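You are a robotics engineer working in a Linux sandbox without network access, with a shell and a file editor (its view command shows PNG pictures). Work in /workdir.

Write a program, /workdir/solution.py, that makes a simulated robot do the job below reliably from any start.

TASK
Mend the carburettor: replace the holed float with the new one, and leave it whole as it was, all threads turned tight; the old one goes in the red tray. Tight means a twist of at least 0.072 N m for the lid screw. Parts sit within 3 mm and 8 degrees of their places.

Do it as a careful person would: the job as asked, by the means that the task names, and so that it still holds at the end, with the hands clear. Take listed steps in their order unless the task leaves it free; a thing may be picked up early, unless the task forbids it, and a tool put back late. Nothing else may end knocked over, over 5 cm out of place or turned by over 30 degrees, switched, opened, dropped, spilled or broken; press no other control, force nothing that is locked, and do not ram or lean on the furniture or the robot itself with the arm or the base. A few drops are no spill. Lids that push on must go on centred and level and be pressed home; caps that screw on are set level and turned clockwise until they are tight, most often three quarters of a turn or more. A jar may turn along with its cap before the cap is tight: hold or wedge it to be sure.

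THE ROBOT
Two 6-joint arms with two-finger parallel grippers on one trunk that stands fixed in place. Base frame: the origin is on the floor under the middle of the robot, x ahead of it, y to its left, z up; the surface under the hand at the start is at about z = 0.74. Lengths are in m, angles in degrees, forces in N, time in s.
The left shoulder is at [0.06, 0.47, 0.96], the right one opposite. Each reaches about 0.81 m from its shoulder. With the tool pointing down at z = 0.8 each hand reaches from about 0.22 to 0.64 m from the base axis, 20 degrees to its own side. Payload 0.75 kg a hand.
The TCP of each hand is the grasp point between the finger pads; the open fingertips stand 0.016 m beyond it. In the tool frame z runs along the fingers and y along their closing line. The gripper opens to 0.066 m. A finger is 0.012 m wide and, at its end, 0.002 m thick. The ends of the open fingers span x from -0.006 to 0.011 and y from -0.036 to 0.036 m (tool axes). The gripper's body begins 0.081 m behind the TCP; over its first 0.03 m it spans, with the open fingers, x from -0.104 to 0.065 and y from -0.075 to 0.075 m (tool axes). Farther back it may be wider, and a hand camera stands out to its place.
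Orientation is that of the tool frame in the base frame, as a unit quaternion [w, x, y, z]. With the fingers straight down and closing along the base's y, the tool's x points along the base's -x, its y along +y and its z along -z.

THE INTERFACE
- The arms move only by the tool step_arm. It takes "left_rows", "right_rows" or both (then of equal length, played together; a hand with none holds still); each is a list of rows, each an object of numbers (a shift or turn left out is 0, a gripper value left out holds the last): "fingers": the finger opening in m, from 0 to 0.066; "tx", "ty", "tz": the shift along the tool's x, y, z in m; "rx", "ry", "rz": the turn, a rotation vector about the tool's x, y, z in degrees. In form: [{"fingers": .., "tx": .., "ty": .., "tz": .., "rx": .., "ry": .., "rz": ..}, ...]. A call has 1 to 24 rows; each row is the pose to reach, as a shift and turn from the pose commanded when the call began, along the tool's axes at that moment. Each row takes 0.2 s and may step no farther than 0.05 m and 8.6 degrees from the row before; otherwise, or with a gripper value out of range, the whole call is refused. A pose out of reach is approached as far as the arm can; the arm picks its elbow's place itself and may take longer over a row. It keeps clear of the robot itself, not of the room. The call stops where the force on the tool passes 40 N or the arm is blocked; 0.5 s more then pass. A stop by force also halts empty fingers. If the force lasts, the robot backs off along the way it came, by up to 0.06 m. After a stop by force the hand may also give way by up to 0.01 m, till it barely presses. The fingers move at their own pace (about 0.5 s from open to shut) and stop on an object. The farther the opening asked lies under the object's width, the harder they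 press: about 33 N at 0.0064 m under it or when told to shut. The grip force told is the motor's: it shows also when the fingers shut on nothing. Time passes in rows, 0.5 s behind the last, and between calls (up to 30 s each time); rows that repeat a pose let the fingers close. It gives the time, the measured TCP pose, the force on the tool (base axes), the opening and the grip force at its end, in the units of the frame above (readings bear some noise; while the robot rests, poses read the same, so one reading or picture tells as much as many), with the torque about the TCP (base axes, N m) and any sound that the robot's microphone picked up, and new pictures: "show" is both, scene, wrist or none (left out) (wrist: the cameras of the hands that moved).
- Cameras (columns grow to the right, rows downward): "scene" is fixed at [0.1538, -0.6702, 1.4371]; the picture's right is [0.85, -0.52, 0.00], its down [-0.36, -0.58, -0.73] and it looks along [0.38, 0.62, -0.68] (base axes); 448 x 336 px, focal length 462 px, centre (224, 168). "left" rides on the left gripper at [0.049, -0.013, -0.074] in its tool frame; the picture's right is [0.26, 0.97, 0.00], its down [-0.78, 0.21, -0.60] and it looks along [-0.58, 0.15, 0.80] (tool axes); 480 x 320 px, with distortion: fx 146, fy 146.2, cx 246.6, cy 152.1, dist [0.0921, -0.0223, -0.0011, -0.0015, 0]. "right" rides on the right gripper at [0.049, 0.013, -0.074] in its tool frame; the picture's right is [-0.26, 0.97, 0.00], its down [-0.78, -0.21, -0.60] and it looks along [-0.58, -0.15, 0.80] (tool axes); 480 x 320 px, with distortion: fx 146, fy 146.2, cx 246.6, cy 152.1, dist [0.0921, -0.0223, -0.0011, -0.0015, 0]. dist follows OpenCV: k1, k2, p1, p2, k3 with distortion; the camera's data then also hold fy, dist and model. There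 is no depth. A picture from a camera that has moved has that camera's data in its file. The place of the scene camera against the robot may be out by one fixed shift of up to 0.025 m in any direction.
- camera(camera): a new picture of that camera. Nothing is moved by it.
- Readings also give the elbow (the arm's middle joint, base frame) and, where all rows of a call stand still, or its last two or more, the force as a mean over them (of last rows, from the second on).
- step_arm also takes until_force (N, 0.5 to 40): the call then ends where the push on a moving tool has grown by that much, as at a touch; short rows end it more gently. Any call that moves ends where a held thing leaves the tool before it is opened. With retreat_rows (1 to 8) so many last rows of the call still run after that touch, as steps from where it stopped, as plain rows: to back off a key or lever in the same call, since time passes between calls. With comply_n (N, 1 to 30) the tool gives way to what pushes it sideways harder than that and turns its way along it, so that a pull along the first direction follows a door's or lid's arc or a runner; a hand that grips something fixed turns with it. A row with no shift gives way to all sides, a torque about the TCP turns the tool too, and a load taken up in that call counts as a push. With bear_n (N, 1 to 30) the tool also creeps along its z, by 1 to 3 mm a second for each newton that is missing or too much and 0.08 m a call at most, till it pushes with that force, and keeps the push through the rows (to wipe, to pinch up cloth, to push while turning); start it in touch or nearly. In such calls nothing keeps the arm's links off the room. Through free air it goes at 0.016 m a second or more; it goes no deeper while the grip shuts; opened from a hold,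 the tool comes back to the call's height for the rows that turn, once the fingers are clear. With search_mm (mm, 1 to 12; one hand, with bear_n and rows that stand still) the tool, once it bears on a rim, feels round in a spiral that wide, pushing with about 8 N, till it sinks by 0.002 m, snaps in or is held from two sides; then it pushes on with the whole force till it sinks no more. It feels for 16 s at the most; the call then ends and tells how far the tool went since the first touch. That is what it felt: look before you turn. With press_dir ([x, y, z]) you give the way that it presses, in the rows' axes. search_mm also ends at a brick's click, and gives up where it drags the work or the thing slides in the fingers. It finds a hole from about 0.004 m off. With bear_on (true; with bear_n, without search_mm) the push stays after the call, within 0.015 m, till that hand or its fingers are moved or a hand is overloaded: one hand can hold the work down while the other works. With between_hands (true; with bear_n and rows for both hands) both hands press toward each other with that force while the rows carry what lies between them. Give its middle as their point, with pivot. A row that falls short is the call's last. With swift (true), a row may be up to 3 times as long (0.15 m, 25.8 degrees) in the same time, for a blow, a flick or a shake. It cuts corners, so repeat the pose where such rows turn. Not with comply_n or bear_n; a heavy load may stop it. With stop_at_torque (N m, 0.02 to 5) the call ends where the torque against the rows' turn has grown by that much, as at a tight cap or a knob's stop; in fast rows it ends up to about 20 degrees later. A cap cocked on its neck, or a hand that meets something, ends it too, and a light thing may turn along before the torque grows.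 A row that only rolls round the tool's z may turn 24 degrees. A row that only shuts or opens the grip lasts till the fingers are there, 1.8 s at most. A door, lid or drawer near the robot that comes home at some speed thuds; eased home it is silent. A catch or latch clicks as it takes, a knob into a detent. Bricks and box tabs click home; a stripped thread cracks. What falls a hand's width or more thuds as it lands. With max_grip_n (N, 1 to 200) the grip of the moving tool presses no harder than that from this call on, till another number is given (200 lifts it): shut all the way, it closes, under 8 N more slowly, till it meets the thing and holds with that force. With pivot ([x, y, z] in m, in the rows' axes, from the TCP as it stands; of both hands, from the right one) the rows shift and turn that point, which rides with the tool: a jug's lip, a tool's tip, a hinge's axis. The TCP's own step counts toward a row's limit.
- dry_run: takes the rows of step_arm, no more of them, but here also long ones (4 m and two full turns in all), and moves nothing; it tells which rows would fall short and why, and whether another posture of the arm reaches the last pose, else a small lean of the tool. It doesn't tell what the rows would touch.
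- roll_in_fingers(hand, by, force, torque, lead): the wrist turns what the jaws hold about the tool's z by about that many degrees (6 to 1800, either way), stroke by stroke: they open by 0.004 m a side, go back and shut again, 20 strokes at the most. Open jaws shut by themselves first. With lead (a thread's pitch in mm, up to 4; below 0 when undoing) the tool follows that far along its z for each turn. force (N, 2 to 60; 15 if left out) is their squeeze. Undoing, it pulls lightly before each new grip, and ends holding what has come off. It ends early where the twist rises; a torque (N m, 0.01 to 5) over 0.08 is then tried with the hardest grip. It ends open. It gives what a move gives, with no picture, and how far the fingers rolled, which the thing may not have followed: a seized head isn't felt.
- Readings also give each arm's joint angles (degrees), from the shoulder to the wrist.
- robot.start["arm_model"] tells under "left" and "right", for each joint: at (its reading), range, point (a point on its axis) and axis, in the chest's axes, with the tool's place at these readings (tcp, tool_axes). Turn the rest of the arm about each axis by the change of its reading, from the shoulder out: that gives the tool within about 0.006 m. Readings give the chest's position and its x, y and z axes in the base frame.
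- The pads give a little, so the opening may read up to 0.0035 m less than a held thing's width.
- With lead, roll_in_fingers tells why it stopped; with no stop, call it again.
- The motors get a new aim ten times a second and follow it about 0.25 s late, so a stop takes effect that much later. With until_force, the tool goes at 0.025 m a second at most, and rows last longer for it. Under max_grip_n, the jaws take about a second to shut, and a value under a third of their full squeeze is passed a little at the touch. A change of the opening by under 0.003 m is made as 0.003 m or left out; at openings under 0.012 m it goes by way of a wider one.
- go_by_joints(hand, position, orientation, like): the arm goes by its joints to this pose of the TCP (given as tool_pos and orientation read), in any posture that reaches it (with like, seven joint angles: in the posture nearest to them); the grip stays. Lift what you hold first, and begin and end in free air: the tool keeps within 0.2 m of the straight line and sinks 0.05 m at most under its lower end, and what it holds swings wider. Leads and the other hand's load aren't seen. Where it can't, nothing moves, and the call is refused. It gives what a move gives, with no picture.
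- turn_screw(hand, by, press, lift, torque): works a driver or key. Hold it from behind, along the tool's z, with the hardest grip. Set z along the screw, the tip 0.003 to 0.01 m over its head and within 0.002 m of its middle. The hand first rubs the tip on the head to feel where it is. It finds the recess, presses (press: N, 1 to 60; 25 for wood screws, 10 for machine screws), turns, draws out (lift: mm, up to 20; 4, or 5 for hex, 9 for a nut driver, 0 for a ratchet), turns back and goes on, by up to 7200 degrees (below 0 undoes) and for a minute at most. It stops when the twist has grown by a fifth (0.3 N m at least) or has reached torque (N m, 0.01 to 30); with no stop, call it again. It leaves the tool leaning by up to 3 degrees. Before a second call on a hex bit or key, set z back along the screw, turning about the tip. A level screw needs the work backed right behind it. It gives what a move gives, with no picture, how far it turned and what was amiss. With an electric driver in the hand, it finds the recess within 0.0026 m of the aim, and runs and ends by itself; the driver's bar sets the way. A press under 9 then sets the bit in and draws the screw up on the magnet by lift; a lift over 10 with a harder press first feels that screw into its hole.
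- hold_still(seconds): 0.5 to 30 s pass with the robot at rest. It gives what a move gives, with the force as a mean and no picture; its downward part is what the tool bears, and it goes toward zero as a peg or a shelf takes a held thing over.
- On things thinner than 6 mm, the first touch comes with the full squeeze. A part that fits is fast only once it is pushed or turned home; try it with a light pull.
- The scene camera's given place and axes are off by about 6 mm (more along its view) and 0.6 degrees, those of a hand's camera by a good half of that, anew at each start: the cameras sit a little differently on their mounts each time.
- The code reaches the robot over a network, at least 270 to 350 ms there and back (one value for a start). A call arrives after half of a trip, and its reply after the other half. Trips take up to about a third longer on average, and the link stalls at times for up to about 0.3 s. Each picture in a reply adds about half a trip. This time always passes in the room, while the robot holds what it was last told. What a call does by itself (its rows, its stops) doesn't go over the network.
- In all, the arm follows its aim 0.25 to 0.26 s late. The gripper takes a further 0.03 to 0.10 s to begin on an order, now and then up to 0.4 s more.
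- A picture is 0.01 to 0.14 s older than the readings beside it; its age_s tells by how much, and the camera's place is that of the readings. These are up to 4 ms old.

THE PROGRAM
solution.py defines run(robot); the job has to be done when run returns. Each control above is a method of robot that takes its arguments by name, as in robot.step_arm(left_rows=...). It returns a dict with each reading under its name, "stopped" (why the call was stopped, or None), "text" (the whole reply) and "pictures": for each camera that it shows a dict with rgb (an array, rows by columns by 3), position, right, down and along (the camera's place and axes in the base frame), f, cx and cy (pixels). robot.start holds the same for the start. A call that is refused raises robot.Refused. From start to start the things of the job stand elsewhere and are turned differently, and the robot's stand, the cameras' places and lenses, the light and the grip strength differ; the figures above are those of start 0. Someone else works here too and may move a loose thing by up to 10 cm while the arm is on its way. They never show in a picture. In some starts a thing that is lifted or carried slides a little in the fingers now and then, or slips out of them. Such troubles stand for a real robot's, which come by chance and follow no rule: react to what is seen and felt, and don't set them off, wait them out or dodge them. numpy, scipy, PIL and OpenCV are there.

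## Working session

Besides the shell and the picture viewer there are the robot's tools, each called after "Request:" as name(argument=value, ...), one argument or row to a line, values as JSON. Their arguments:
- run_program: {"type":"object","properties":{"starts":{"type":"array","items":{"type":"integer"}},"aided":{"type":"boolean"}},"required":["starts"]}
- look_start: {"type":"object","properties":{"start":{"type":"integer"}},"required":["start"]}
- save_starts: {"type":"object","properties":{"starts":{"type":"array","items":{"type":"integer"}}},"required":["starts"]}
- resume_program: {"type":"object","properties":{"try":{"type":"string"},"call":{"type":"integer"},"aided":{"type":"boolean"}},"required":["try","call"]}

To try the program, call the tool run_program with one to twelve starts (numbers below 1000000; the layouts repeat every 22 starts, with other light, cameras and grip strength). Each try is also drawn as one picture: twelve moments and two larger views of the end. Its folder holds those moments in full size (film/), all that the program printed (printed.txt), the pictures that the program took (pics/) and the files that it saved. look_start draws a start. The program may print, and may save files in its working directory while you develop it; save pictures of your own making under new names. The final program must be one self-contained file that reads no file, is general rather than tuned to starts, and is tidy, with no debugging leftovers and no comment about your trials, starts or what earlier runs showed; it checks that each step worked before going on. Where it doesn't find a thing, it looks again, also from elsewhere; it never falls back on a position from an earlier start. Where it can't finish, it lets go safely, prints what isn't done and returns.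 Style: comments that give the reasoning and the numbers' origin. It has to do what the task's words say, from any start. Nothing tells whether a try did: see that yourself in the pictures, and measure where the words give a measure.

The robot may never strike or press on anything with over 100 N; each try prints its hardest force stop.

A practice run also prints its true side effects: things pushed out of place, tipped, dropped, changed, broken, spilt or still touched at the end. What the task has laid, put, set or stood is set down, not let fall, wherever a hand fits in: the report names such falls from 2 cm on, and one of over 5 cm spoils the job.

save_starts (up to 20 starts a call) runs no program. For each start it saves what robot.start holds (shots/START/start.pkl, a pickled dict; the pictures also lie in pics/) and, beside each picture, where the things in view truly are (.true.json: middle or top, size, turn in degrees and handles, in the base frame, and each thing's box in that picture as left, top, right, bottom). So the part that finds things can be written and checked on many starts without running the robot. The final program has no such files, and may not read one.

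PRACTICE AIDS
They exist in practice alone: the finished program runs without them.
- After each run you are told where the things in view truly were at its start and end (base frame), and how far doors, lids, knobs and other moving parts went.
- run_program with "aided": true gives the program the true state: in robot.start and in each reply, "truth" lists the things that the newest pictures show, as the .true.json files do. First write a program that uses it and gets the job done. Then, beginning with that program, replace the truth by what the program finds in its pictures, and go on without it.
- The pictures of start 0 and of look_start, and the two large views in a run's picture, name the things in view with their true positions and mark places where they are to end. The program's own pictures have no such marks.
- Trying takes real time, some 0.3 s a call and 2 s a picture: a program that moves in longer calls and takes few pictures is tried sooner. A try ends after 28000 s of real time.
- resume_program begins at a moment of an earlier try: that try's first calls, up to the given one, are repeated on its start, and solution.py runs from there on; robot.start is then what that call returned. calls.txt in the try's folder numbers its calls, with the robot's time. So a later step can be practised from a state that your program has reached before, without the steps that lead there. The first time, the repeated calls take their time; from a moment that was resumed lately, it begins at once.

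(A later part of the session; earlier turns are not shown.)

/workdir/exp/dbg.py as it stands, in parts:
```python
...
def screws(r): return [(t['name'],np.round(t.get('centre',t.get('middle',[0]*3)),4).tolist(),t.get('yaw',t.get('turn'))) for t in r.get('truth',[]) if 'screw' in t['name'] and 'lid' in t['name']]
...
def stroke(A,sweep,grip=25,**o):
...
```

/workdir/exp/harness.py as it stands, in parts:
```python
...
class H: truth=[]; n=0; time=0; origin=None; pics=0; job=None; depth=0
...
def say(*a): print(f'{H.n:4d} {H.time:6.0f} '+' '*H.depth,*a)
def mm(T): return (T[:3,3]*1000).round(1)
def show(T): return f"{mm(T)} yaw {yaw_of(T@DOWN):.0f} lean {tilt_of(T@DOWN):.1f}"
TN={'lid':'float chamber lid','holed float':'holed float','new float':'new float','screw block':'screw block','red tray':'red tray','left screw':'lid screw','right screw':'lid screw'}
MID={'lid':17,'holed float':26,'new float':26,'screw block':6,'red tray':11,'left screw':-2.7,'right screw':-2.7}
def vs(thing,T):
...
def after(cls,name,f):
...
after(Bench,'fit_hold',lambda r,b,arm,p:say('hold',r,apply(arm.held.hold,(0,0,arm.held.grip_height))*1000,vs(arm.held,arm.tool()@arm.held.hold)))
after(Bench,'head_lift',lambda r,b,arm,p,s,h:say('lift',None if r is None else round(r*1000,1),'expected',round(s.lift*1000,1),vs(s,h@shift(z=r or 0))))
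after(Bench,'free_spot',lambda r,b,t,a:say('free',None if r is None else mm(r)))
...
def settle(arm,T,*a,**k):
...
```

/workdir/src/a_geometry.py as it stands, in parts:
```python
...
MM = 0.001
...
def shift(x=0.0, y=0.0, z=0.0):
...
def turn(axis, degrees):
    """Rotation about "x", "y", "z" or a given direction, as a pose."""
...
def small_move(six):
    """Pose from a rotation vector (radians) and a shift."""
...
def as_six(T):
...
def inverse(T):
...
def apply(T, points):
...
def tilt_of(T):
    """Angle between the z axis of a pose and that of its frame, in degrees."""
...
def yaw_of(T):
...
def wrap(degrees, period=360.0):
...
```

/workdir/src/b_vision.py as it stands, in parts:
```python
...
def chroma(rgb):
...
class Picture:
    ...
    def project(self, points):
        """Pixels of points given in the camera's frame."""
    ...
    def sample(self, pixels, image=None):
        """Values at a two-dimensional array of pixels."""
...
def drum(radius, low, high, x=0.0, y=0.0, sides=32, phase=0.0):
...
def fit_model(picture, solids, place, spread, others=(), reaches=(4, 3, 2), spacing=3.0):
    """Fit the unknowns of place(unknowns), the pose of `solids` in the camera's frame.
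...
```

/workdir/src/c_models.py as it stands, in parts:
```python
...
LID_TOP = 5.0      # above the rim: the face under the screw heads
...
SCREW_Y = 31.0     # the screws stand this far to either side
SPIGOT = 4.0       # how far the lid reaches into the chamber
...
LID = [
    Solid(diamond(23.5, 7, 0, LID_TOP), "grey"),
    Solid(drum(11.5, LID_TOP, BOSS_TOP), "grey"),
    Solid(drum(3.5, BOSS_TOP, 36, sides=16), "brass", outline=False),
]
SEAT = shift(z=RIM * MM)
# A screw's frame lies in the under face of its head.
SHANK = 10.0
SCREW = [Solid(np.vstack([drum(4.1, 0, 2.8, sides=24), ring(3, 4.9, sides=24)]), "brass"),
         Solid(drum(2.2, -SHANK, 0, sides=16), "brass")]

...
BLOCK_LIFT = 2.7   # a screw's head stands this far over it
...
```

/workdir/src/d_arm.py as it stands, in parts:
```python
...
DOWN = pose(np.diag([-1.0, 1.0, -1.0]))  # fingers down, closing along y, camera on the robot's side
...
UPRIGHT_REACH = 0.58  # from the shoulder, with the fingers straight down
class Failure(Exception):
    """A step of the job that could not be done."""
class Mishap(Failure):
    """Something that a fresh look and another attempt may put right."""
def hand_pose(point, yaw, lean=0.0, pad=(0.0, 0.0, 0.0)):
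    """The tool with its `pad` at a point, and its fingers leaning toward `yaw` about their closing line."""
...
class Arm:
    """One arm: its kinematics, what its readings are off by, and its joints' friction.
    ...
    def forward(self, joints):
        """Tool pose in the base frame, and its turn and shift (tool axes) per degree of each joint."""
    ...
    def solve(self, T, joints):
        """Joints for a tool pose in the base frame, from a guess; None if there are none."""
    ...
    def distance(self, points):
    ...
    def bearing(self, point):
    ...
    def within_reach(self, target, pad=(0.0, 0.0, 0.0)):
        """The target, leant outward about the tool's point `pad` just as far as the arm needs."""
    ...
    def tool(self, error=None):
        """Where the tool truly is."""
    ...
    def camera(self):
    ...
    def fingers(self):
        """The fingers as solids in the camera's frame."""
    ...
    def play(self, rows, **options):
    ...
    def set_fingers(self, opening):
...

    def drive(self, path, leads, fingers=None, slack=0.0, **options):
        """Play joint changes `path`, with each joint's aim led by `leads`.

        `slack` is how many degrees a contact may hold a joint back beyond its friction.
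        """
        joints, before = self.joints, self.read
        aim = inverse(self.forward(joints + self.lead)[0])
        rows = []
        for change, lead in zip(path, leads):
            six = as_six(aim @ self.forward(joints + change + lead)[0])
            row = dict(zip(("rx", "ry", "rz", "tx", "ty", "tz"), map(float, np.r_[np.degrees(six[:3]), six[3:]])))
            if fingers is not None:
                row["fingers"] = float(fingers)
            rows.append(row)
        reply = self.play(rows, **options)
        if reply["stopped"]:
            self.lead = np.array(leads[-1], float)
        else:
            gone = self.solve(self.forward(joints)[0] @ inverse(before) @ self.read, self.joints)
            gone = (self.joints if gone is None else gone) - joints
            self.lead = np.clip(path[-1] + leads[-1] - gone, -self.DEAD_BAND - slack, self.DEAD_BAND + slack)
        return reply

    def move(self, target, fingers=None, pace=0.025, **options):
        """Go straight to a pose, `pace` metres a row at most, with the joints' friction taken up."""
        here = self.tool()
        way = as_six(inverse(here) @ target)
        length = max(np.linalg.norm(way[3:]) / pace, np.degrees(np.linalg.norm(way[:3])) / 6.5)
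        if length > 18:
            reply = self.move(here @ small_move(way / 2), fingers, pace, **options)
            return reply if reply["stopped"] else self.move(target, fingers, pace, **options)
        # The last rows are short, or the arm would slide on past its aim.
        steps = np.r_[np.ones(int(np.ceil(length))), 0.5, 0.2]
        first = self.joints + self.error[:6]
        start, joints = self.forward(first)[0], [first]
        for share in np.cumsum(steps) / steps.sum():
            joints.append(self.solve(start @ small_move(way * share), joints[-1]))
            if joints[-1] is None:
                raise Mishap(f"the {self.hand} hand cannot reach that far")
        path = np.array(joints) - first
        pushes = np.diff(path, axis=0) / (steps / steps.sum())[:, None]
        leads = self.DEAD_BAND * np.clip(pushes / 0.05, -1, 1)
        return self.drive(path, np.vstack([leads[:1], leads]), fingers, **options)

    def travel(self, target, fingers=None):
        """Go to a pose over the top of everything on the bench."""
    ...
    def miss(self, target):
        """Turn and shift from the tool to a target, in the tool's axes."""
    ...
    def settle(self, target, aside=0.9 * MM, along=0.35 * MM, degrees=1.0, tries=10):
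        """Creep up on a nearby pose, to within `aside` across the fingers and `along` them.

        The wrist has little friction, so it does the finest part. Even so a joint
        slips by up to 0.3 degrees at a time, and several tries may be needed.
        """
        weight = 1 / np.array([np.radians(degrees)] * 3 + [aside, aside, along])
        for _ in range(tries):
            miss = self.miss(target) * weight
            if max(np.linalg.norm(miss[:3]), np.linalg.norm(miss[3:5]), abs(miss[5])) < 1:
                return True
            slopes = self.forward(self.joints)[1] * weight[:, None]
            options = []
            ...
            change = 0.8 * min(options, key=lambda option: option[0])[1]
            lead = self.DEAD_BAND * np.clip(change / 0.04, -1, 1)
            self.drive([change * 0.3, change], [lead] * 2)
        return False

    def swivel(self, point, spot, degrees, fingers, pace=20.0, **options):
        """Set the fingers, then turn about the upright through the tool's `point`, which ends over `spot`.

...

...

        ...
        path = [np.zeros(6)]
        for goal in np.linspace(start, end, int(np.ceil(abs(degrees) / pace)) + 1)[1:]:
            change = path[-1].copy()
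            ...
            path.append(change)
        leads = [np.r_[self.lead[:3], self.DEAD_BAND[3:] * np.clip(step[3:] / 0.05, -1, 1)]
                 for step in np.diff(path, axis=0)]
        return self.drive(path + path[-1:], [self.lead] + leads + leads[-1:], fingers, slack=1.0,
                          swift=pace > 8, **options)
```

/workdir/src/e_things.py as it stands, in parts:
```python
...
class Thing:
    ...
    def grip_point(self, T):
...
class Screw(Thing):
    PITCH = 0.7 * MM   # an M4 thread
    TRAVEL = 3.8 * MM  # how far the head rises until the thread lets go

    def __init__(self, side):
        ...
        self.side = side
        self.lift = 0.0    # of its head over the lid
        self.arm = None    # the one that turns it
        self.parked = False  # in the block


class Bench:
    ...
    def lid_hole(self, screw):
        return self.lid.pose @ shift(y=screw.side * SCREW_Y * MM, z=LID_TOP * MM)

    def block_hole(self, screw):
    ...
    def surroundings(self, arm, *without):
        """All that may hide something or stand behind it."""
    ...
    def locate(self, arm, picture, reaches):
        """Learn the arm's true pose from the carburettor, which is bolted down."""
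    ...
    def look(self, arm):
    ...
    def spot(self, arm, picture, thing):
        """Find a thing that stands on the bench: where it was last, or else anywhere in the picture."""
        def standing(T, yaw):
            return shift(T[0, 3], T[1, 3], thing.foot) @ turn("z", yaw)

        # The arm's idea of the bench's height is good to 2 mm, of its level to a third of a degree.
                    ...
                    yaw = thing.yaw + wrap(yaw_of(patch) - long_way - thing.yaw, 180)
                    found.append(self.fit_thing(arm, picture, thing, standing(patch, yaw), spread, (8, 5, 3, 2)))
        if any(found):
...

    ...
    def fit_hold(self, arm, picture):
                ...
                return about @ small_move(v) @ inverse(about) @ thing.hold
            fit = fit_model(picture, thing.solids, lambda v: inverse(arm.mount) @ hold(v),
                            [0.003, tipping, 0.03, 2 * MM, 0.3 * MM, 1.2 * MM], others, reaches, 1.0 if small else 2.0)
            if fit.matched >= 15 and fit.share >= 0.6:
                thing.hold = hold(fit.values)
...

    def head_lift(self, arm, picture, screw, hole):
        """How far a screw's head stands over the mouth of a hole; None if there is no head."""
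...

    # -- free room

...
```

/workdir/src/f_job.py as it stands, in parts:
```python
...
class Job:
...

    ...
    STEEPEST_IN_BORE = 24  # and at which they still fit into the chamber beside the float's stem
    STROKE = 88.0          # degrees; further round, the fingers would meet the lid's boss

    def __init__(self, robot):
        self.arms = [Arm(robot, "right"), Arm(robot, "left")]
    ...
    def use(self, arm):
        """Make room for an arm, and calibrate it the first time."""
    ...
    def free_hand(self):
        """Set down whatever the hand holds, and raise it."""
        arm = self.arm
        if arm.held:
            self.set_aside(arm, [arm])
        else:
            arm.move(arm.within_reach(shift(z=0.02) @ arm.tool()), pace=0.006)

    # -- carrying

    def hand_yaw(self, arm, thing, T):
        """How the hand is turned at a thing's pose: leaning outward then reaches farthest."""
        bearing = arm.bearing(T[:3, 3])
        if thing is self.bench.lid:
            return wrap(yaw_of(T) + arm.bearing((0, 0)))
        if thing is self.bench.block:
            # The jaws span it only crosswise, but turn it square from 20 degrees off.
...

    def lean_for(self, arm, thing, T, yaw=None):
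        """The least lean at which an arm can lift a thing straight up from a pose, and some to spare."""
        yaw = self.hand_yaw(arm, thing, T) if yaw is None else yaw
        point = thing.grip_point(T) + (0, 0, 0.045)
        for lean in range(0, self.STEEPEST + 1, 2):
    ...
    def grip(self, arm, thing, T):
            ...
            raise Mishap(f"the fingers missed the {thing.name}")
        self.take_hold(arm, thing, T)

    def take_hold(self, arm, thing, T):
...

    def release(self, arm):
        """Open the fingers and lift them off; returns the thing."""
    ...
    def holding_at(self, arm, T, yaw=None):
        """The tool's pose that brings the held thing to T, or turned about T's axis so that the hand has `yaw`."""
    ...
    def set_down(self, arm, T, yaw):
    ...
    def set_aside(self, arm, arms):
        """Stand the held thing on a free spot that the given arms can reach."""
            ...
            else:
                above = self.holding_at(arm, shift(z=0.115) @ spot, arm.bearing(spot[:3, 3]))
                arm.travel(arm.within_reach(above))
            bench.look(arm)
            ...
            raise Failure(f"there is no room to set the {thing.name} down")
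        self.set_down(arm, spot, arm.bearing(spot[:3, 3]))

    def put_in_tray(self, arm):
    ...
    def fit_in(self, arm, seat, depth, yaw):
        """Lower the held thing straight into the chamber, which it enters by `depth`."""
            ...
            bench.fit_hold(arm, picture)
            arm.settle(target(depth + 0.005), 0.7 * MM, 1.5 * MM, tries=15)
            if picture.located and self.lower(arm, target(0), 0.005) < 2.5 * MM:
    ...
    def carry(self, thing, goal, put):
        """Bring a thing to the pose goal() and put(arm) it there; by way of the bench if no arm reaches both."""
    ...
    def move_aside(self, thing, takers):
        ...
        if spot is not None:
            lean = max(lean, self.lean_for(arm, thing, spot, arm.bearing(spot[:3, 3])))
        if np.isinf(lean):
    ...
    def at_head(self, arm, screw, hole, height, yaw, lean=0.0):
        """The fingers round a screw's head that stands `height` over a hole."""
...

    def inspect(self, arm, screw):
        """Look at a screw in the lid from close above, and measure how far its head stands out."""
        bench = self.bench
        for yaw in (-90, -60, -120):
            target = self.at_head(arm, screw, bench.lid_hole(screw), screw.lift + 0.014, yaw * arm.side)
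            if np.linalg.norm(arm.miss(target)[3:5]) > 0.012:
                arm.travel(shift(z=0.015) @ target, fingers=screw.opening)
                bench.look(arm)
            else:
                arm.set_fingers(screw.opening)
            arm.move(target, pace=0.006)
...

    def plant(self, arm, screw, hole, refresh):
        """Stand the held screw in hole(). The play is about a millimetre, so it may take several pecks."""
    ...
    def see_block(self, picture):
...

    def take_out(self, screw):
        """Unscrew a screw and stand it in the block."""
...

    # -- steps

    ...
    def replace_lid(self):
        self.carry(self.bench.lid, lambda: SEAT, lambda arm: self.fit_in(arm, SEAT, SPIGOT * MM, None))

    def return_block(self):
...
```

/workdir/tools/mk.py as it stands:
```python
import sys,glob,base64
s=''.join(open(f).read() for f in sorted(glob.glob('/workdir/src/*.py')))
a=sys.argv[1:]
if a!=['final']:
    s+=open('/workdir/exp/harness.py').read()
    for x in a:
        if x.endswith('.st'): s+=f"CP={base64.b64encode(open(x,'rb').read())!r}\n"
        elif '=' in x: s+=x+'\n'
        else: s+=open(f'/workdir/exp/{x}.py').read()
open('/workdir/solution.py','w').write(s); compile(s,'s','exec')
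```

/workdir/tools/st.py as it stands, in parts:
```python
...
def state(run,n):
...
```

View /workdir/view/a.png

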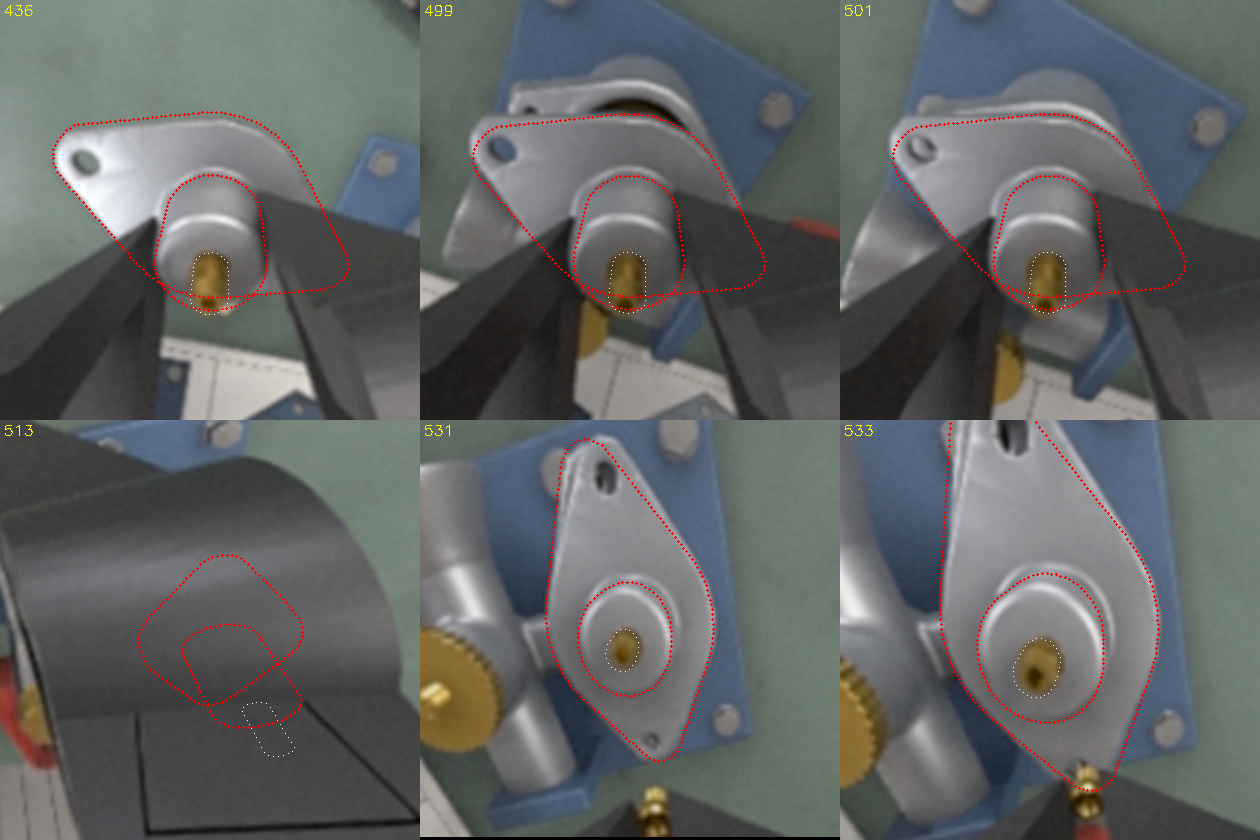

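```bash
cd /workdir && cp -r src src_040 && python - <<'E'
import re
p='src/d_arm.py'; s=open(p).read()
old=s[s.index("    def drive(self"):s.index("    def move(self")]
new='''    def drive(self, path, leads, fingers=None, touching=False, **options):
        """Play joint changes `path`, with each joint's aim led by `leads`."""
        joints, before = self.joints, self.read
        aim = inverse(self.forward(joints + self.lead)[0])
        rows = []
        for change, lead in zip(path, leads):
            six = as_six(aim @ self.forward(joints + change + lead)[0])
            row = dict(zip(("rx", "ry", "rz", "tx", "ty", "tz"), map(float, np.r_[np.degrees(six[:3]), six[3:]])))
            if fingers is not None:
                row["fingers"] = float(fingers)
            rows.append(row)
        reply = self.play(rows, **options)
        if reply["stopped"]:
            self.lead = np.array(leads[-1], float)
        else:
            gone = self.solve(self.forward(joints)[0] @ inverse(before) @ self.read, self.joints)
            gone = (self.joints if gone is None else gone) - joints
            # A joint that has moved freely trails its aim by its dead band; what seems more is sag.
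            # Any other may be held by a contact, and would leap when let go if its lead were lost track of.
            limit = self.DEAD_BAND + 2.0 * (touching | (np.abs(gone) < 0.08))
            self.lead = np.clip(path[-1] + leads[-1] - gone, -limit, limit)
        return reply

'''
s=s.replace(old,new)
s=s.replace('''            lead = self.DEAD_BAND * np.clip(change / 0.04, -1, 1)
            self.drive([change * 0.3, change], [lead] * 2)''','''            # A joint that would not budge is pushed a little harder.
            harder = np.clip(self.lead * np.sign(change) - self.DEAD_BAND, 0, 0.2)
            lead = (self.DEAD_BAND + harder) * np.clip(change / 0.04, -1, 1)
            self.drive([change * 0.3, change], [lead] * 2)''')
s=s.replace('''        leads = [np.r_[self.lead[:3], self.DEAD_BAND[3:] * np.clip(step[3:] / 0.05, -1, 1)]
                 for step in np.diff(path, axis=0)]
        return self.drive(path + path[-1:], [self.lead] + leads + leads[-1:], fingers, slack=1.0,
                          swift=pace > 8, **options)''','''        leads = [self.DEAD_BAND * np.clip(step / 0.05, -1, 1) for step in np.diff(path, axis=0)]
        return self.drive(path + path[-1:], [self.lead] + leads + leads[-1:], fingers, touching=True, swift=pace > 8)''')
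s=s.replace("def swivel(self, point, spot, degrees, fingers, pace=20.0, **options):","def swivel(self, point, spot, degrees, fingers, pace=20.0):")
s=s.replace("int(np.ceil(abs(degrees) / pace)) + 1)[1:]","int(abs(degrees) / pace) + 2)[1:]")
open(p,'w').write(s)

p='src/e_things.py'; s=open(p).read()
old=s[s.index("    def head_lift(self"):s.index("    # -- free room")]
new='''    def head_lift(self, arm, picture, hole):
        """How far a screw's head stands over the mouth of a hole; None if there is no head.

        The head is some 12 pixels wide and full of highlights, so the middle of its
        brass patch says more than its edges do: it is good to about 0.5 mm.
        """
        lifts = np.arange(-3, 9, 0.1) * MM
        middles = apply(inverse(arm.camera()) @ hole, np.outer(lifts + 1.7 * MM, (0, 0, 1)))
        pixels = picture.project(middles)
        steps = np.arange(-14, 14.01, 0.25)
        window = pixels[len(lifts) // 2] + np.stack(np.meshgrid(steps, steps), -1)
        shades = picture.sample(window, chroma(cv2.GaussianBlur(picture.rgb, (0, 0), 0.6)))
        yellow = shades[..., 0] - shades[..., 1]
        count, index = cv2.connectedComponents((yellow > np.median(yellow) + 0.45).astype(np.uint8))
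        radius = picture.focal[0] * HEAD_RADIUS * MM / middles[0, 2]
        for k in range(1, count):
            patch = cv2.moments(cv2.convexHull(window[index == k].astype(np.float32)))
            if 0.5 < patch["m00"] / (np.pi * radius ** 2) < 1.6:
                misses = np.linalg.norm(pixels - np.array([patch["m10"], patch["m01"]]) / patch["m00"], axis=1)
                if misses.min() < 2:
                    return lifts[np.argmin(misses)]
        return None

'''
s=s.replace(old,new)
s=s.replace('''        self.lift = 0.0    # of its head over the lid
''','''        self.lift = 0.0    # of its head over the lid
        self.rest = None   # height of the pads as the fingertips rest on the lid beside it
''')
s=s.replace("TRAVEL = 3.8 * MM","TRAVEL = 3.5 * MM")
s=s.replace('''        return self.lid.pose @ shift(y=screw.side * SCREW_Y * MM, z=LID_TOP * MM)''','''        return SEAT @ shift(y=screw.side * SCREW_Y * MM, z=LID_TOP * MM)''')
open(p,'w').write(s)
p='src/c_models.py'; s=open(p).read()
s=s.replace("SHANK = 10.0\n","SHANK = 10.0\nHEAD_RADIUS = 4.1\n").replace("drum(4.1, 0, 2.8, sides=24)","drum(HEAD_RADIUS, 0, 2.8, sides=24)")
open(p,'w').write(s)
E
cat > tools/t8.py <<'E'
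from st import *
print([(n,t,round(1000*(lambda b,arm,p,*_:b.head_lift(arm,p,b.lid_hole(b.screws[k])))(*state(40,n)),1)) for n,k,t in((28,0,0),(31,0,0),(214,0,2.9),(217,0,2.9),(240,0,3.2),(255,0,3.5),(599,0,3.5),(628,0,1.8),(676,0,.1),(757,0,0),(286,1,0),(289,1,0),(371,1,2.9),(396,1,3.4),(763,1,3.5),(800,1,1.8),(837,1,.1),(886,1,0),(945,1,0),(948,1,0),(980,1,0))].__repr__().replace('np.float64',''))
# lid yaw in hand / on seat
for n in (436,499,501):
    b,arm,p,truth,o=state(40,n); thing=b.lid; about=shift(*thing.pad)
    for yawp in (.03,.15):
      for reaches in ((3,2,2),(6,4,3,2,2)):
        hold=lambda v: about@small_move(v)@inverse(about)@thing.hold
        fit=fit_model(p,thing.solids,lambda v:inverse(arm.mount)@hold(v),[.003,.015,yawp,2*MM,.3*MM,1.5*MM],b.surroundings(arm,thing),reaches,2.0)
        T=arm.tool()@hold(fit.values)
        t=[t for t in truth if t['name']=='float chamber lid'][0]
        print(n,yawp,reaches,fit.matched,fit.seen,round(yaw_of(T),1),t['yaw']+90,apply(T,(0,0,.017))*1000-(np.array(t['centre'])-o)*1000)
for n in (531,533,28,286,599,763,886):
    b,arm,p,truth,o=state(40,n); b.lid.seated=False
    f=b.locate(arm,p,(4,3,2)); to=inverse(arm.camera())
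    fit=fit_model(p,LID,lambda v:to@SEAT@small_move(v),[.03,.03,.15,1*MM,1*MM,2*MM],b.surroundings(arm,b.lid),(6,4,3,2,2))
    t=[t for t in truth if t['name']=='float chamber lid'][0]
    print(n,f.matched,f.seen,fit.matched,fit.seen,np.degrees(fit.values[:3]).round(1),(fit.values[3:]*1000).round(1),t['yaw']+90)
E
cd tools && python t8.py
```

```text
[(28, 0, (-0.5)), (31, 0, (-0.4)), (214, 2.9, (2.5)), (217, 2.9, (2.4)), (240, 3.2, (3.3)), (255, 3.5, (4.0)), (599, 3.5, (3.9)), (628, 1.8, (1.5)), (676, 0.1, (0.0)), (757, 0, (-0.1)), (286, 0, (0.2)), (289, 0, (-0.5)), (371, 2.9, (3.8)), (396, 3.4, (4.4)), (763, 3.5, (4.1)), (800, 1.8, (2.1)), (837, 0.1, (0.1)), (886, 0, (-0.1)), (945, 0, (0.0)), (948, 0, (0.2)), (980, 0, (0.1))]
436 0.03 (3, 2, 2) 68 74 -10.4 -10.0 [ 1.746  1.237 -0.2  ]
436 0.03 (6, 4, 3, 2, 2) 67 74 -10.4 -10.0 [ 1.745  1.232 -0.196]
436 0.15 (3, 2, 2) 68 74 -10.3 -10.0 [ 1.744  1.238 -0.225]
436 0.15 (6, 4, 3, 2, 2) 68 74 -10.3 -10.0 [ 1.745  1.232 -0.227]
499 0.03 (3, 2, 2) 13 14 -0.8 -5.0 [-0.036 -0.204 -2.679]
499 0.03 (6, 4, 3, 2, 2) 13 14 -0.9 -5.0 [-0.069 -0.226 -2.749]
499 0.15 (3, 2, 2) 15 16 -4.3 -5.0 [ 0.582  0.103 -0.733]
499 0.15 (6, 4, 3, 2, 2) 11 14 -3.8 -5.0 [ 0.374 -0.037 -1.233]
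501 0.03 (3, 2, 2) 26 26 -0.6 -5.0 [-0.724  0.156 -3.035]
501 0.03 (6, 4, 3, 2, 2) 27 28 -0.6 -5.0 [-0.781  0.101 -3.003]
501 0.15 (3, 2, 2) 20 20 -2.8 -5.0 [-0.27   0.292 -2.09 ]
501 0.15 (6, 4, 3, 2, 2) 28 28 -1.1 -5.0 [-0.76   0.141 -2.762]
531 121 129 56 58 [-0.2 -0.1 -5.6] [-0.5 -0.4  0.3] -6.0
533 109 112 60 61 [ 0.1  0.1 -6.1] [-0.3 -0.2 -0.1] -6.0
28 92 92 0 5 [0. 0. 0.] [0. 0. 0.] 0.0
286 100 104 72 72 [ 0.  -0.4  0.1] [ 0.  -0.2  0. ] 1.0
599 92 93 7 7 [-0.   0.1  0.5] [ 0.1 -0.   0.2] -1.0
763 100 103 70 70 [ 0.6 -0.3 -0.5] [ 0.1  0.1 -0.1] -1.0
886 101 105 72 73 [ 0.3 -0.3 -0.7] [ 0.1 -0.  -0.2] -1.0
```

```bash
cd /workdir/tools && cat t7.py | head -40; python t7.py
```

```text
exec(open('tools/core.py').read())
import json
class R: pass
def lean(arm,p,pad):
    b=np.array(p[:2])-arm.pivots[0,:2]; yaw=np.degrees(np.arctan2(b[1],b[0]))
    for l in range(0,60,2):
        if arm.posture(shift(*p)@turn('z',yaw)@turn('y',-l)@DOWN@shift(*-np.array(pad))) is not None: return l
    return 99
for s in range(20):
    st=load(f'shots/{s}/start.pkl'); r=R(); r.start=st
    A={h:Arm(r,h) for h in('right','left')}
    T={}
    for c in('scene','left','right'):
        j=json.load(open(f'shots/{s}/pics/000_{c}.true.json'))
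        for t in (j if isinstance(j,list) else j.get('things',j)):
            if 'centre' in t or 'middle' in t: T[t['name']]=t
    T.setdefault('screw block',dict(centre=[.57,0,0],yaw=0)); g=lambda n:np.array(T[n].get('centre',T[n].get('middle')))[:2]
    c=g('float chamber lid'); out=f'{s:2d} {c}'
    for n,p,z,pad in [('scrR',c+(0,-.031),.09,(.003,0,.014)),('scrL',c+(0,.031),.09,(.003,0,.014)),('carb',c,.115,(.002,0,.009)),('float',g('new float'),.06,(.002,0,.009)),('tray',g('red tray'),.07,(.002,0,.009)),('block',g('screw block'),.035,(.003,0,.014))]:
        out+=f' {n} '+'/'.join(f'{lean(a,np.r_[p,z],pad):2d}' for a in A.values())
    print(out,'| block',((g('screw block')-c)*1000).round(),T['screw block']['yaw'],'leaf',((g('carburettor leaflet')-c)*1000-(96,0)).round() if 'carburettor leaflet' in T else None)Traceback (most recent call last):
  File "/workdir/tools/t7.py", line 1, in <module>
    exec(open('tools/core.py').read())
         ~~~~^^^^^^^^^^^^^^^^^
FileNotFoundError: [Errno 2] No such file or directory: 'tools/core.py'
```

```bash
cd /workdir && python tools/t7.py
```

```text
 0 [ 0.433 -0.14 ] scrR  0/44 scrL  0/26 carb  0/36 float  0/10 tray 10/ 8 block  0/99 | block [  61. -117.] -110.0 leaf [123. -16.]
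 1 [ 0.483 -0.09 ] scrR  0/38 scrL  0/24 carb  0/32 float 99/ 2 tray 16/ 0 block  0/99 | block [   0. -161.] -81.0 leaf [173. -30.]
 2 [0.483 0.06 ] scrR 16/ 6 scrL 30/ 0 carb 24/ 0 float 99/ 0 tray 20/ 0 block 30/30 | block [ 87. -60.] 0 leaf None
 3 [ 0.433 -0.04 ] scrR  0/18 scrL  0/ 4 carb  0/12 float 44/ 0 tray 12/ 0 block  0/99 | block [  22. -152.] -90.0 leaf [155. -65.]
 4 [ 0.483 -0.19 ] scrR  0/99 scrL  0/52 carb  0/99 float  0/26 tray  0/ 0 block  0/99 | block [  64. -168.] -103.0 leaf [141. -59.]
 5 [ 0.533 -0.19 ] scrR  0/99 scrL  0/99 carb  0/99 float 12/38 tray  0/ 6 block  0/99 | block [  39. -137.] -108.0 leaf None
 6 [ 0.483 -0.19 ] scrR  0/99 scrL  0/52 carb  0/99 float 22/14 tray  0/ 8 block  0/99 | block [   5. -162.] -100.0 leaf [137.  -1.]
 7 [ 0.483 -0.09 ] scrR  0/38 scrL  0/24 carb  0/32 float 99/28 tray  4/ 0 block  0/99 | block [  43. -106.] -84.0 leaf None
 8 [ 0.483 -0.09 ] scrR  0/38 scrL  0/24 carb  0/32 float 22/ 4 tray  0/ 0 block  0/99 | block [   9. -200.] -101.0 leaf None
 9 [ 0.533 -0.19 ] scrR  0/99 scrL  0/99 carb  0/99 float 24/36 tray  4/16 block  0/99 | block [  74. -134.] -87.0 leaf None
10 [ 0.483 -0.09 ] scrR  0/38 scrL  0/24 carb  0/32 float 42/ 8 tray  0/ 0 block  0/99 | block [  89. -165.] -97.0 leaf None
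11 [ 0.433 -0.09 ] scrR  0/30 scrL  0/14 carb  0/22 float  0/ 0 tray 14/ 0 block  0/99 | block [  20. -160.] -63.0 leaf None
12 [ 0.433 -0.09 ] scrR  0/30 scrL  0/14 carb  0/22 float 30/12 tray  8/ 0 block  0/99 | block [  88. -142.] -67.0 leaf [165.   3.]
13 [ 0.483 -0.14 ] scrR  0/58 scrL  0/36 carb  0/44 float  0/20 tray 16/ 4 block  0/99 | block [  21. -168.] -92.0 leaf [127.   8.]
14 [ 0.433 -0.09 ] scrR  0/30 scrL  0/14 carb  0/22 float 28/ 0 tray  0/ 0 block  0/99 | block [  12. -190.] -72.0 leaf [115. -41.]
15 [ 0.483 -0.19 ] scrR  0/99 scrL  0/52 carb  0/99 float 22/18 tray  0/ 8 block  0/99 | block [  53. -134.] -96.0 leaf [114.  -9.]
16 [ 0.483 -0.14 ] scrR  0/58 scrL  0/36 carb  0/44 float 28/20 tray  0/ 0 block  0/99 | block [  22. -115.] -81.0 leaf [155. -14.]
17 [ 0.483 -0.14 ] scrR  0/58 scrL  0/36 carb  0/44 float 22/18 tray  0/ 4 block  0/99 | block [   4. -114.] -111.0 leaf None
18 [ 0.433 -0.09 ] scrR  0/30 scrL  0/14 carb  0/22 float 22/ 0 tray  0/ 0 block  0/99 | block [129. -87.] -90.0 leaf None
19 [0.433 0.01 ] scrR  0/ 6 scrL 10/ 0 carb  4/ 0 float 99/ 0 tray 28/ 0 block  0/99 | block [  59. -163.] -118.0 leaf None
```

```bash
cd /workdir && python - <<'E'
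p='src/f_job.py'; s=open(p).read()
a=s.index("    def inspect(self"); b=s.index("    def plant(self")
s=s[:a]+'''    def approach(self, arm, target, opening):
        """Bring the open fingers to a pose just over a screw, without brushing it."""
        if np.linalg.norm(arm.miss(target)[3:5]) > 0.025:
            arm.travel(shift(z=0.02) @ target, fingers=opening)
            self.bench.look(arm)
        else:
            arm.set_fingers(opening)
            rise = (target - arm.tool())[2, 3]
            if rise > 0.004:
                arm.move(shift(z=rise) @ arm.tool(), pace=0.004)
        arm.move(target, pace=0.006)

    def inspect(self, arm, screw):
        """Look at a screw in the lid from close above, and measure how far its head stands out."""
        bench, hole = self.bench, self.bench.lid_hole(screw)
        screw.rest = None
        for yaw in (-90, -70, -110):
            self.approach(arm, self.at_head(arm, screw, hole, 0.014, yaw * arm.side), screw.opening)
            picture = bench.look(arm)
            lift = bench.head_lift(arm, picture, hole)
            if picture.located and lift is not None:
                screw.lift = float(np.clip(lift, 0, Screw.TRAVEL))
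                return lift
        raise Failure(f"the {screw.name} cannot be seen in the lid")

    def straddle(self, arm, screw, hole):
        """Lower the open fingers on either side of a screw's head until their tips rest; returns whether they do.

        Only 2.8 mm of the head are straight-sided, and touch gives the height better than sight does.
        """
        yaw = -90 * arm.side
        arm.settle(self.at_head(arm, screw, hole, 0.013, yaw), 1.0 * MM, 3 * MM)
        arm.move(self.at_head(arm, screw, hole, -0.003, yaw), pace=0.003)
        return arm.miss(self.at_head(arm, screw, hole, 0, yaw))[5] < 0.0015

    def regrip(self, arm, screw, sense):
        """Bring the open fingers round a screw's head, ready for a stroke."""
        hole, yaw = self.bench.lid_hole(screw), -90 * arm.side - sense * self.STROKE / 2
        upright = self.at_head(arm, screw, hole, 0, yaw)
        for _ in range(8):
            if screw.rest is None:
                if arm.miss(upright)[5] < 0.008:
                    self.inspect(arm, screw)
                if not self.straddle(arm, screw, hole):
                    self.inspect(arm, screw)
                    continue
                screw.rest = apply(arm.tool(), screw.pad)[2]
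            arm.swivel(screw.pad, hole[:3, 3], yaw - yaw_of(arm.tool() @ DOWN), screw.opening)
            off = apply(arm.tool(), screw.pad) - np.r_[hole[:2, 3], screw.rest]
            if (np.linalg.norm(off[:2]) < 2.5 * MM and -1.5 * MM < off[2] < 0.6 * MM + 0.4 * screw.lift
                    and tilt_of(inverse(upright) @ arm.tool()) < 2.5):
                return
            screw.rest = None
        raise Mishap(f"the fingers will not settle round the {screw.name}")

    def wind(self, arm, screw, sense, strokes, pace=20.0):
        """Turn a screw by strokes of the wrist: anticlockwise for sense 1, clockwise for -1."""
        spot, missed = self.bench.lid_hole(screw)[:3, 3], 0
        while strokes > 0:
            self.regrip(arm, screw, sense)
            arm.swivel(screw.pad, spot, sense * self.STROKE, 0, pace)
            if abs(arm.opening - screw.width) < 1.2 * MM:
                strokes -= 1
                screw.lift = float(np.clip(screw.lift + sense * self.RISE, 0, Screw.TRAVEL))
            else:
                screw.rest, missed = None, missed + 1
                if missed > 6:
                    raise Mishap(f"the fingers keep missing the {screw.name}")

    def draw_out(self, arm, screw):
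        """Pull lightly on a screw while turning it; returns whether it came."""
        hole = self.bench.lid_hole(screw)
        self.regrip(arm, screw, 1)
        arm.swivel(screw.pad, hole[:3, 3], self.STROKE - 25, 0)
        low, point = arm.tool(), apply(arm.tool(), screw.pad)
        screw.hold, screw.rest = self.hold_of(arm, screw, hole @ shift(z=Screw.TRAVEL)), None
        # The arm is soft, about 1 N a millimetre, so a thread that still holds just keeps it down.
        arm.move(shift(*point) @ shift(z=0.008) @ turn("z", 20) @ shift(*-point) @ low, pace=0.003)
        gripped = arm.opening > screw.width / 2
        if gripped and arm.tool()[2, 3] - low[2, 3] > 0.004:
            screw.seated, arm.held = False, screw
            arm.move(arm.within_reach(shift(z=0.012) @ arm.tool(), screw.pad), pace=0.004)
            return True
        if gripped:
            arm.move(shift(z=(low - arm.tool())[2, 3]) @ arm.tool(), pace=0.003)
        return False

'''+s[b:]
a=s.index("    def take_out(self"); b=s.index("    # -- steps")
s=s[:a]+'''    def unscrew(self, arm, screw):
        """Undo a screw until it comes away in the fingers."""
        for _ in range(8):
            lift = self.inspect(arm, screw)
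            if lift > 0.9 * MM:
                break
            self.wind(arm, screw, 1, 3, pace=4.0)  # a tight screw gives way only slowly to fingers
            self.wind(arm, screw, 1, 9)
        else:
            raise Failure(f"the {screw.name} will not come undone")
        for _ in range(8):
            self.wind(arm, screw, 1, max(round((Screw.TRAVEL - screw.lift) / self.RISE), 0) + 2)
            if self.draw_out(arm, screw):
                return
        raise Failure(f"the {screw.name} will not come out")

    def take_out(self, screw):
        """Unscrew a screw and stand it in the block."""
        arm = self.use(screw.arm)
        if screw.seated:
            self.unscrew(arm, screw)
        self.plant(arm, screw, self.bench.block_hole, self.see_block)
        screw.parked = True

    def fetch(self, arm, screw):
        """Take a screw from the block."""
        bench, yaw = self.bench, -90 * arm.side
        for height in (0.05, 0.05, 0.05, 0.016):
            target = self.at_head(arm, screw, bench.block_hole(screw), height, yaw)
            if np.linalg.norm(arm.miss(target)[3:5]) > 0.02:
                arm.travel(target, fingers=screw.opening)
            elif height < 0.05:
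                arm.move(target, screw.opening, pace=0.008)
            else:
                continue
            self.see_block(bench.look(arm))
        hole = bench.block_hole(screw)
        if not self.straddle(arm, screw, hole):
            raise Mishap(f"the fingers landed on the {screw.name}")
        self.grip(arm, screw, hole @ shift(z=BLOCK_LIFT * MM))
        screw.parked = False
        arm.move(shift(z=0.02) @ arm.tool(), pace=0.003)

    def put_back(self, screw):
        """Take a screw from the block and stand it in its hole in the lid."""
        arm = self.use(screw.arm)
        if screw.parked:
            self.fetch(arm, screw)
        self.plant(arm, screw, self.bench.lid_hole, lambda picture: None)
        screw.seated, screw.lift = True, Screw.TRAVEL

    def tighten(self, screw):
        """Run a screw down until its head is on the lid, and then turn it tight."""
        arm = self.use(screw.arm)
        for _ in range(8):
            if self.inspect(arm, screw) < 0.7 * MM:
                break
            self.wind(arm, screw, -1, max(round(screw.lift / self.RISE) - 2, 4))
        else:
            raise Failure(f"the {screw.name} does not go down its thread")
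        self.wind(arm, screw, -1, 8)
        grip = arm.grip
        self.wind(arm, screw, -1, int(np.clip(6 + 2.5 * (33 - grip), 6, 40)), pace=4.0)
        self.inspect(arm, screw)

'''+s[b:]
s=s.replace('''    STROKE = 88.0          # degrees; further round, the fingers would meet the lid's boss
''','''    STROKE = 88.0          # degrees; further round, the fingers would meet the lid's boss
    RISE = Screw.PITCH * STROKE / 360
''')
a=s.index("        self.take_hold(arm, thing, T)\n"); b=s.index("    def release(self")
s=s[:a]+'''        thing.hold = self.hold_of(arm, thing, T)
        thing.pose, thing.seated, arm.held = None, False, thing

    def hold_of(self, arm, thing, T):
        """The pads centre a thing and bring its axis into their plane."""
        tool = arm.tool()
        point = apply(inverse(tool), thing.grip_point(T)) * (1, 0, 1)
        lean = np.degrees(np.arctan2(-tool[2, 0], -tool[2, 2]))
        yaw = yaw_of(T) - yaw_of(tool @ DOWN)
        if thing is self.bench.block:
            yaw = 180 * round(yaw / 180)
        return shift(*point) @ DOWN @ turn("y", lean) @ turn("z", yaw) @ shift(z=-thing.grip_height)

'''+s[b:]
s=s.replace('''        if thing is self.bench.lid:
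            return wrap(yaw_of(T) + arm.bearing((0, 0)))
''','''        if thing is self.bench.lid and max(arm.distance([T[:2, 3], (0, 0)])) < UPRIGHT_REACH + 0.015:
            return yaw_of(T) - 90 * arm.side  # the camera is then over an ear, and sees how the lid is turned
''')
s=s.replace('''        arm = self.arm
        if arm.held:
            self.set_aside(arm, [arm])
        else:
            arm.move(arm.within_reach(shift(z=0.02) @ arm.tool()), pace=0.006)
''','''        arm = self.arm
        for screw in self.bench.screws:
            screw.rest = None
        if not arm.held:
            arm.set_fingers(max(arm.opening, 0.014))
        arm.move(arm.within_reach(shift(z=0.02) @ arm.tool()), pace=0.006)
        if arm.held and arm.held not in self.bench.screws:
            self.set_aside(arm, [arm])
''')
s=s.replace('''                above = self.holding_at(arm, shift(z=0.115) @ spot, arm.bearing(spot[:3, 3]))
''','''                above = self.holding_at(arm, shift(z=0.115) @ spot, self.hand_yaw(arm, thing, spot))
''').replace('''        self.set_down(arm, spot, arm.bearing(spot[:3, 3]))
''','''        self.set_down(arm, spot, self.hand_yaw(arm, thing, spot))
''').replace('''self.lean_for(arm, thing, spot, arm.bearing(spot[:3, 3])))''','''self.lean_for(arm, thing, spot))''')
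s=s.replace('''    def lean_for(self, arm, thing, T, yaw=None):''','''    def lean_for(self, arm, thing, T):''').replace('''        yaw = self.hand_yaw(arm, thing, T) if yaw is None else yaw
''','''        yaw = self.hand_yaw(arm, thing, T)
''')
s=s.replace('''            arm.settle(target(depth + 0.005), 0.7 * MM, 1.5 * MM, tries=15)''','''            arm.settle(target(depth + 0.005), 0.7 * MM, 1.5 * MM, 0.7, tries=15)''')
s=s.replace('''        self.carry(self.bench.lid, lambda: SEAT, lambda arm: self.fit_in(arm, SEAT, SPIGOT * MM, None))
''','''        bench = self.bench
        self.carry(bench.lid, lambda: SEAT, lambda arm: self.fit_in(arm, SEAT, SPIGOT * MM, None))
        arm = self.arm
        # From here the camera looks straight down on the lid, which shows clear of the fingers.
        arm.move(arm.within_reach(hand_pose((0, -0.035 * arm.side, 0.125), -90 * arm.side)), 0.03)
        if not bench.check_lid(arm):
            raise Mishap("the lid does not sit square on the chamber")
''')
open(p,'w').write(s)

p='src/e_things.py'; s=open(p).read()
s=s.replace('''            fit = fit_model(picture, thing.solids, lambda v: inverse(arm.mount) @ hold(v),
                            [0.003, tipping, 0.03, 2 * MM, 0.3 * MM, 1.2 * MM], others, reaches, 1.0 if small else 2.0)
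            if fit.matched >= 15 and fit.share >= 0.6:''','''            spread = [0.003, tipping, 0.12 if thing is self.lid else 0.01, 2 * MM, 0.3 * MM, 1.2 * MM]
            fit = fit_model(picture, thing.solids, lambda v: inverse(arm.mount) @ hold(v), spread, others,
                            (6,) * (thing is self.lid) + reaches, 1.0 if small else 2.0)
            if fit.matched >= (30 if thing is self.lid else 15) and fit.share >= 0.6:''')
s=s.replace('''    def head_lift(self''','''    def check_lid(self, arm):
        """Whether the lid lies flat on the chamber with its holes over the threads, to half a millimetre."""
        self.lid.seated = False
        picture = self.look(arm)
        self.lid.seated = True
        to_camera = inverse(arm.camera())
        fit = fit_model(picture, LID, lambda v: to_camera @ SEAT @ small_move(v),
                        [0.05, 0.05, 0.15, 1.5 * MM, 1.5 * MM, 2 * MM], self.surroundings(arm, self.lid), (7, 4, 3, 2, 2))
        off = small_move(fit.values)
        home = (picture.located and fit.matched >= 30 and abs(yaw_of(off)) < 1.3 and tilt_of(off) < 3
                and np.linalg.norm(off[:3, 3]) < 2 * MM)
        self.lid.pose = SEAT if home else SEAT @ off
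        return home

    def head_lift(self''')
s=s.replace('''        def standing(T, yaw):
            return shift(T[0, 3], T[1, 3], thing.foot) @ turn("z", yaw)
''','''        def standing(T, yaw):
            return shift(T[0, 3], T[1, 3], thing.foot + np.clip(T[2, 3] - thing.foot, -2 * MM, 2 * MM)) @ turn("z", yaw)
''').replace('''standing(patch, yaw), spread''','''standing(patch @ shift(z=thing.foot), yaw), spread''')
open(p,'w').write(s)

p='exp/harness.py'; s=open(p).read()
s=s.replace('''after(Bench,'head_lift',lambda r,b,arm,p,s,h:say('lift',None if r is None else round(r*1000,1),'expected',round(s.lift*1000,1),vs(s,h@shift(z=r or 0))))''',
'''def on_lift(r,b,arm,p,h):
    s=b.screws[int(h[1,3]>0)]; say('lift',None if r is None else round(r*1000,1),'expected',round(s.lift*1000,1),vs(s,h@shift(z=r or 0)))
after(Bench,'head_lift',on_lift)
after(Bench,'check_lid',lambda r,b,arm:say('lid check',r,vs(b.lid,b.lid.pose)))
after(Job,'straddle',lambda r,j,arm,s,h:say('straddle',r,(apply(arm.tool(),s.pad)-h[:3,3])*1000))
_swivel=Arm.swivel
def swivel(arm,point,spot,deg,fingers,pace=20.):
    r=_swivel(arm,point,spot,deg,fingers,pace)
    if VERB: say('sw',round(deg),(apply(arm.tool(),point)-spot)*1000,round(tilt_of(arm.tool()@DOWN),1),arm.opening,np.round(r[arm.hand+'_ft_force']))
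    return r
Arm.swivel=swivel
VERB=0
def on_wind(r,j,arm,s,sense,n,pace=20):
    if H.origin is not None and (pace<20 or n==8):
        arm.robot.camera(camera=arm.hand); say('  wound',round(arm.grip,1),vs(s,j.bench.lid_hole(s)))
after(Job,'wind',on_wind)''')
open(p,'w').write(s)
E
python tools/mk.py VERB=1
```

```text
(no output)
```

Request:
run_program(
  starts=[0],
  aided=true,
)

```text
start 0: the program ran to its end; ended at 74 s after 42 calls; force stops 0; side effects: none; picture: runs/045_start0/film.png
truly, at the start (base frame, m): new float middle [0.333, -0.094, 0.766], turned -22.0 degrees; float chamber lid middle [0.433, -0.14, 0.821], turned -90.0 degrees; lid screw middle [0.433, -0.171, 0.806], turned -90.0 degrees; red tray top [0.479, 0.005, 0.744], turned -81.0 degrees; red tray middle [0.479, 0.005, 0.751], turned 99.0 degrees; cross screwdriver middle [0.312, -0.281, 0.755], turned 67.0 degrees; screw block middle [0.494, -0.257, 0.746], turned -110.0 degrees; carburettor leaflet middle [0.652, -0.156, 0.873], turned -89.0 degrees; finned head middle [0.348, -0.5, 0.755], turned -90.0 degrees; new barrel middle [0.506, -0.515, 0.778], turned -90.0 degrees
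truly, at the end (base frame, m): new float middle [0.333, -0.094, 0.766], turned -22.0 degrees; float chamber lid middle [0.433, -0.14, 0.821], turned -90.0 degrees; lid screw middle [0.433, -0.171, 0.806], turned -90.0 degrees; red tray top [0.479, 0.005, 0.744], turned -81.0 degrees; cross screwdriver middle [0.312, -0.281, 0.755], turned 67.0 degrees; finned head middle [0.348, -0.5, 0.755], turned -90.0 degrees; head nut middle [0.276, -0.61, 0.754], turned -90.0 degrees; brass washer middle [0.328, -0.61, 0.757], turned -90.0 degrees; head nut middle [0.276, -0.657, 0.754], turned -90.0 degrees; new barrel middle [0.506, -0.515, 0.778], turned -90.0 degrees; brass washer middle [0.328, -0.657, 0.757], turned -90.0 degrees; screw block middle [0.494, -0.257, 0.746], turned -110.0 degrees; head nut middle [0.276, -0.704, 0.754], turned -90.0 degrees; brass washer middle [0.328, -0.704, 0.757], turned -90.0 degrees; small parts board middle [0.303, -0.735, 0.751], turned -90.0 degrees; head nut middle [0.276, -0.751, 0.754], turned -90.0 degrees
 red tray est [ 48.3 146.    9.3] y-80 t0 ERR [ 2.3  1.  -1.7] true y99 t0
  21     34  spot False new float
  21     34  spot True screw block est [  62.3 -118.     4.6] y70 t0 ERR [ 1.3 -1.  -1.4] true y-110 t0
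  23     38  look r [-127.8   -0.6  197.2] yaw 53 lean 0.8 78/81 True corr [-0.1  0.4 -0. ] 0.2
  23     38  spot True red tray est [ 50.3 144.3   8.9] y-79 t0 ERR [ 4.3 -0.7 -2.1] true y99 t0
  23     38  spot True new float est [-100.    46.6   25.8] y39 t0 ERR [-0.   0.6 -0.2] true y-22 t0
  23     38  spot True screw block est [  61.4 -117.4    4.6] y70 t0 ERR [ 0.4 -0.4 -1.4] true y-110 t0
  23     38  ===== 1 bring the screw block within reach
  23     38  ===== 2 take the right screw out
  26     44  look r [ -1.1 -27.7 116.2] yaw 90 lean 0.3 100/102 True corr [-0.1  1.  -0.1] 0.2
  28     46  look r [ -0.6 -29.4  97.9] yaw 90 lean 0.5 96/97 True corr [ 0.1  0.1 -0.2] 0.0
  28     46  lift -0.2 expected 0.0 right screw est [  0.  -31.   66.1] y0 t0 ERR [0.  0.  0.1] true y-90 t0
  28     46  > wind right right screw 1 3
  30     50   straddle True [ 0.2 -0.6  3.2]
  31     52   sw -44 [ 2.3 -2.   3.6] 0.6 0.0138 [-2. -4.  4.]
  35     59   look r [  0.2 -27.1 101.3] yaw 90 lean 0.3 103/103 True corr [0.  0.7 0.3] 0.1
  35     59   lift -0.8 expected 0.0 right screw est [  0.  -31.   65.5] y0 t0 ERR [ 0.   0.  -0.5] true y-90 t0
  36     62   straddle True [ 0.6 -0.2  3.7]
  37     64   sw -44 [ 0.4 -0.3  3.7] 0.8 0.0141 [-1. -1.  3.]
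  38     64  FAILED Refused('the rows must be a list of 1 to 24 entries')
", line 1694, in swivel
    r=_swivel(arm,point,spot,deg,fingers,pace)
  File "solution.py", line 794, in swivel
    return self.drive(path + path[-1:], [self.lead] + leads + leads[-1:], fingers, touching=True, swift=pace > 8)
           ~~~~~~~~~~^^^^^^^^^^^^^^^^^^^^^^^^^^^^^^^^^^^^^^^^^^^^^^^^^^^^^^^^^^^^^^^^^^^^^^^^^^^^^^^^^^^^^^^^^^^^
  File "solution.py", line 702, in drive
    reply = self.play(rows, **options)
  File "solution.py", line 681, in play
    reply = self.robot.step_arm(**{self.hand + "_rows": rows}, **options)
  File "solution.py", line 1626, in f
    H.n+=1; r=v(**a); H.time=r.get('time',H.time); H.reply=r
              ~^^^^^
           ~~~~~~~~~~~~^^
Refused: the rows must be a list of 1 to 24 entries

  38     64  > free_hand
  40     68  > park right
```

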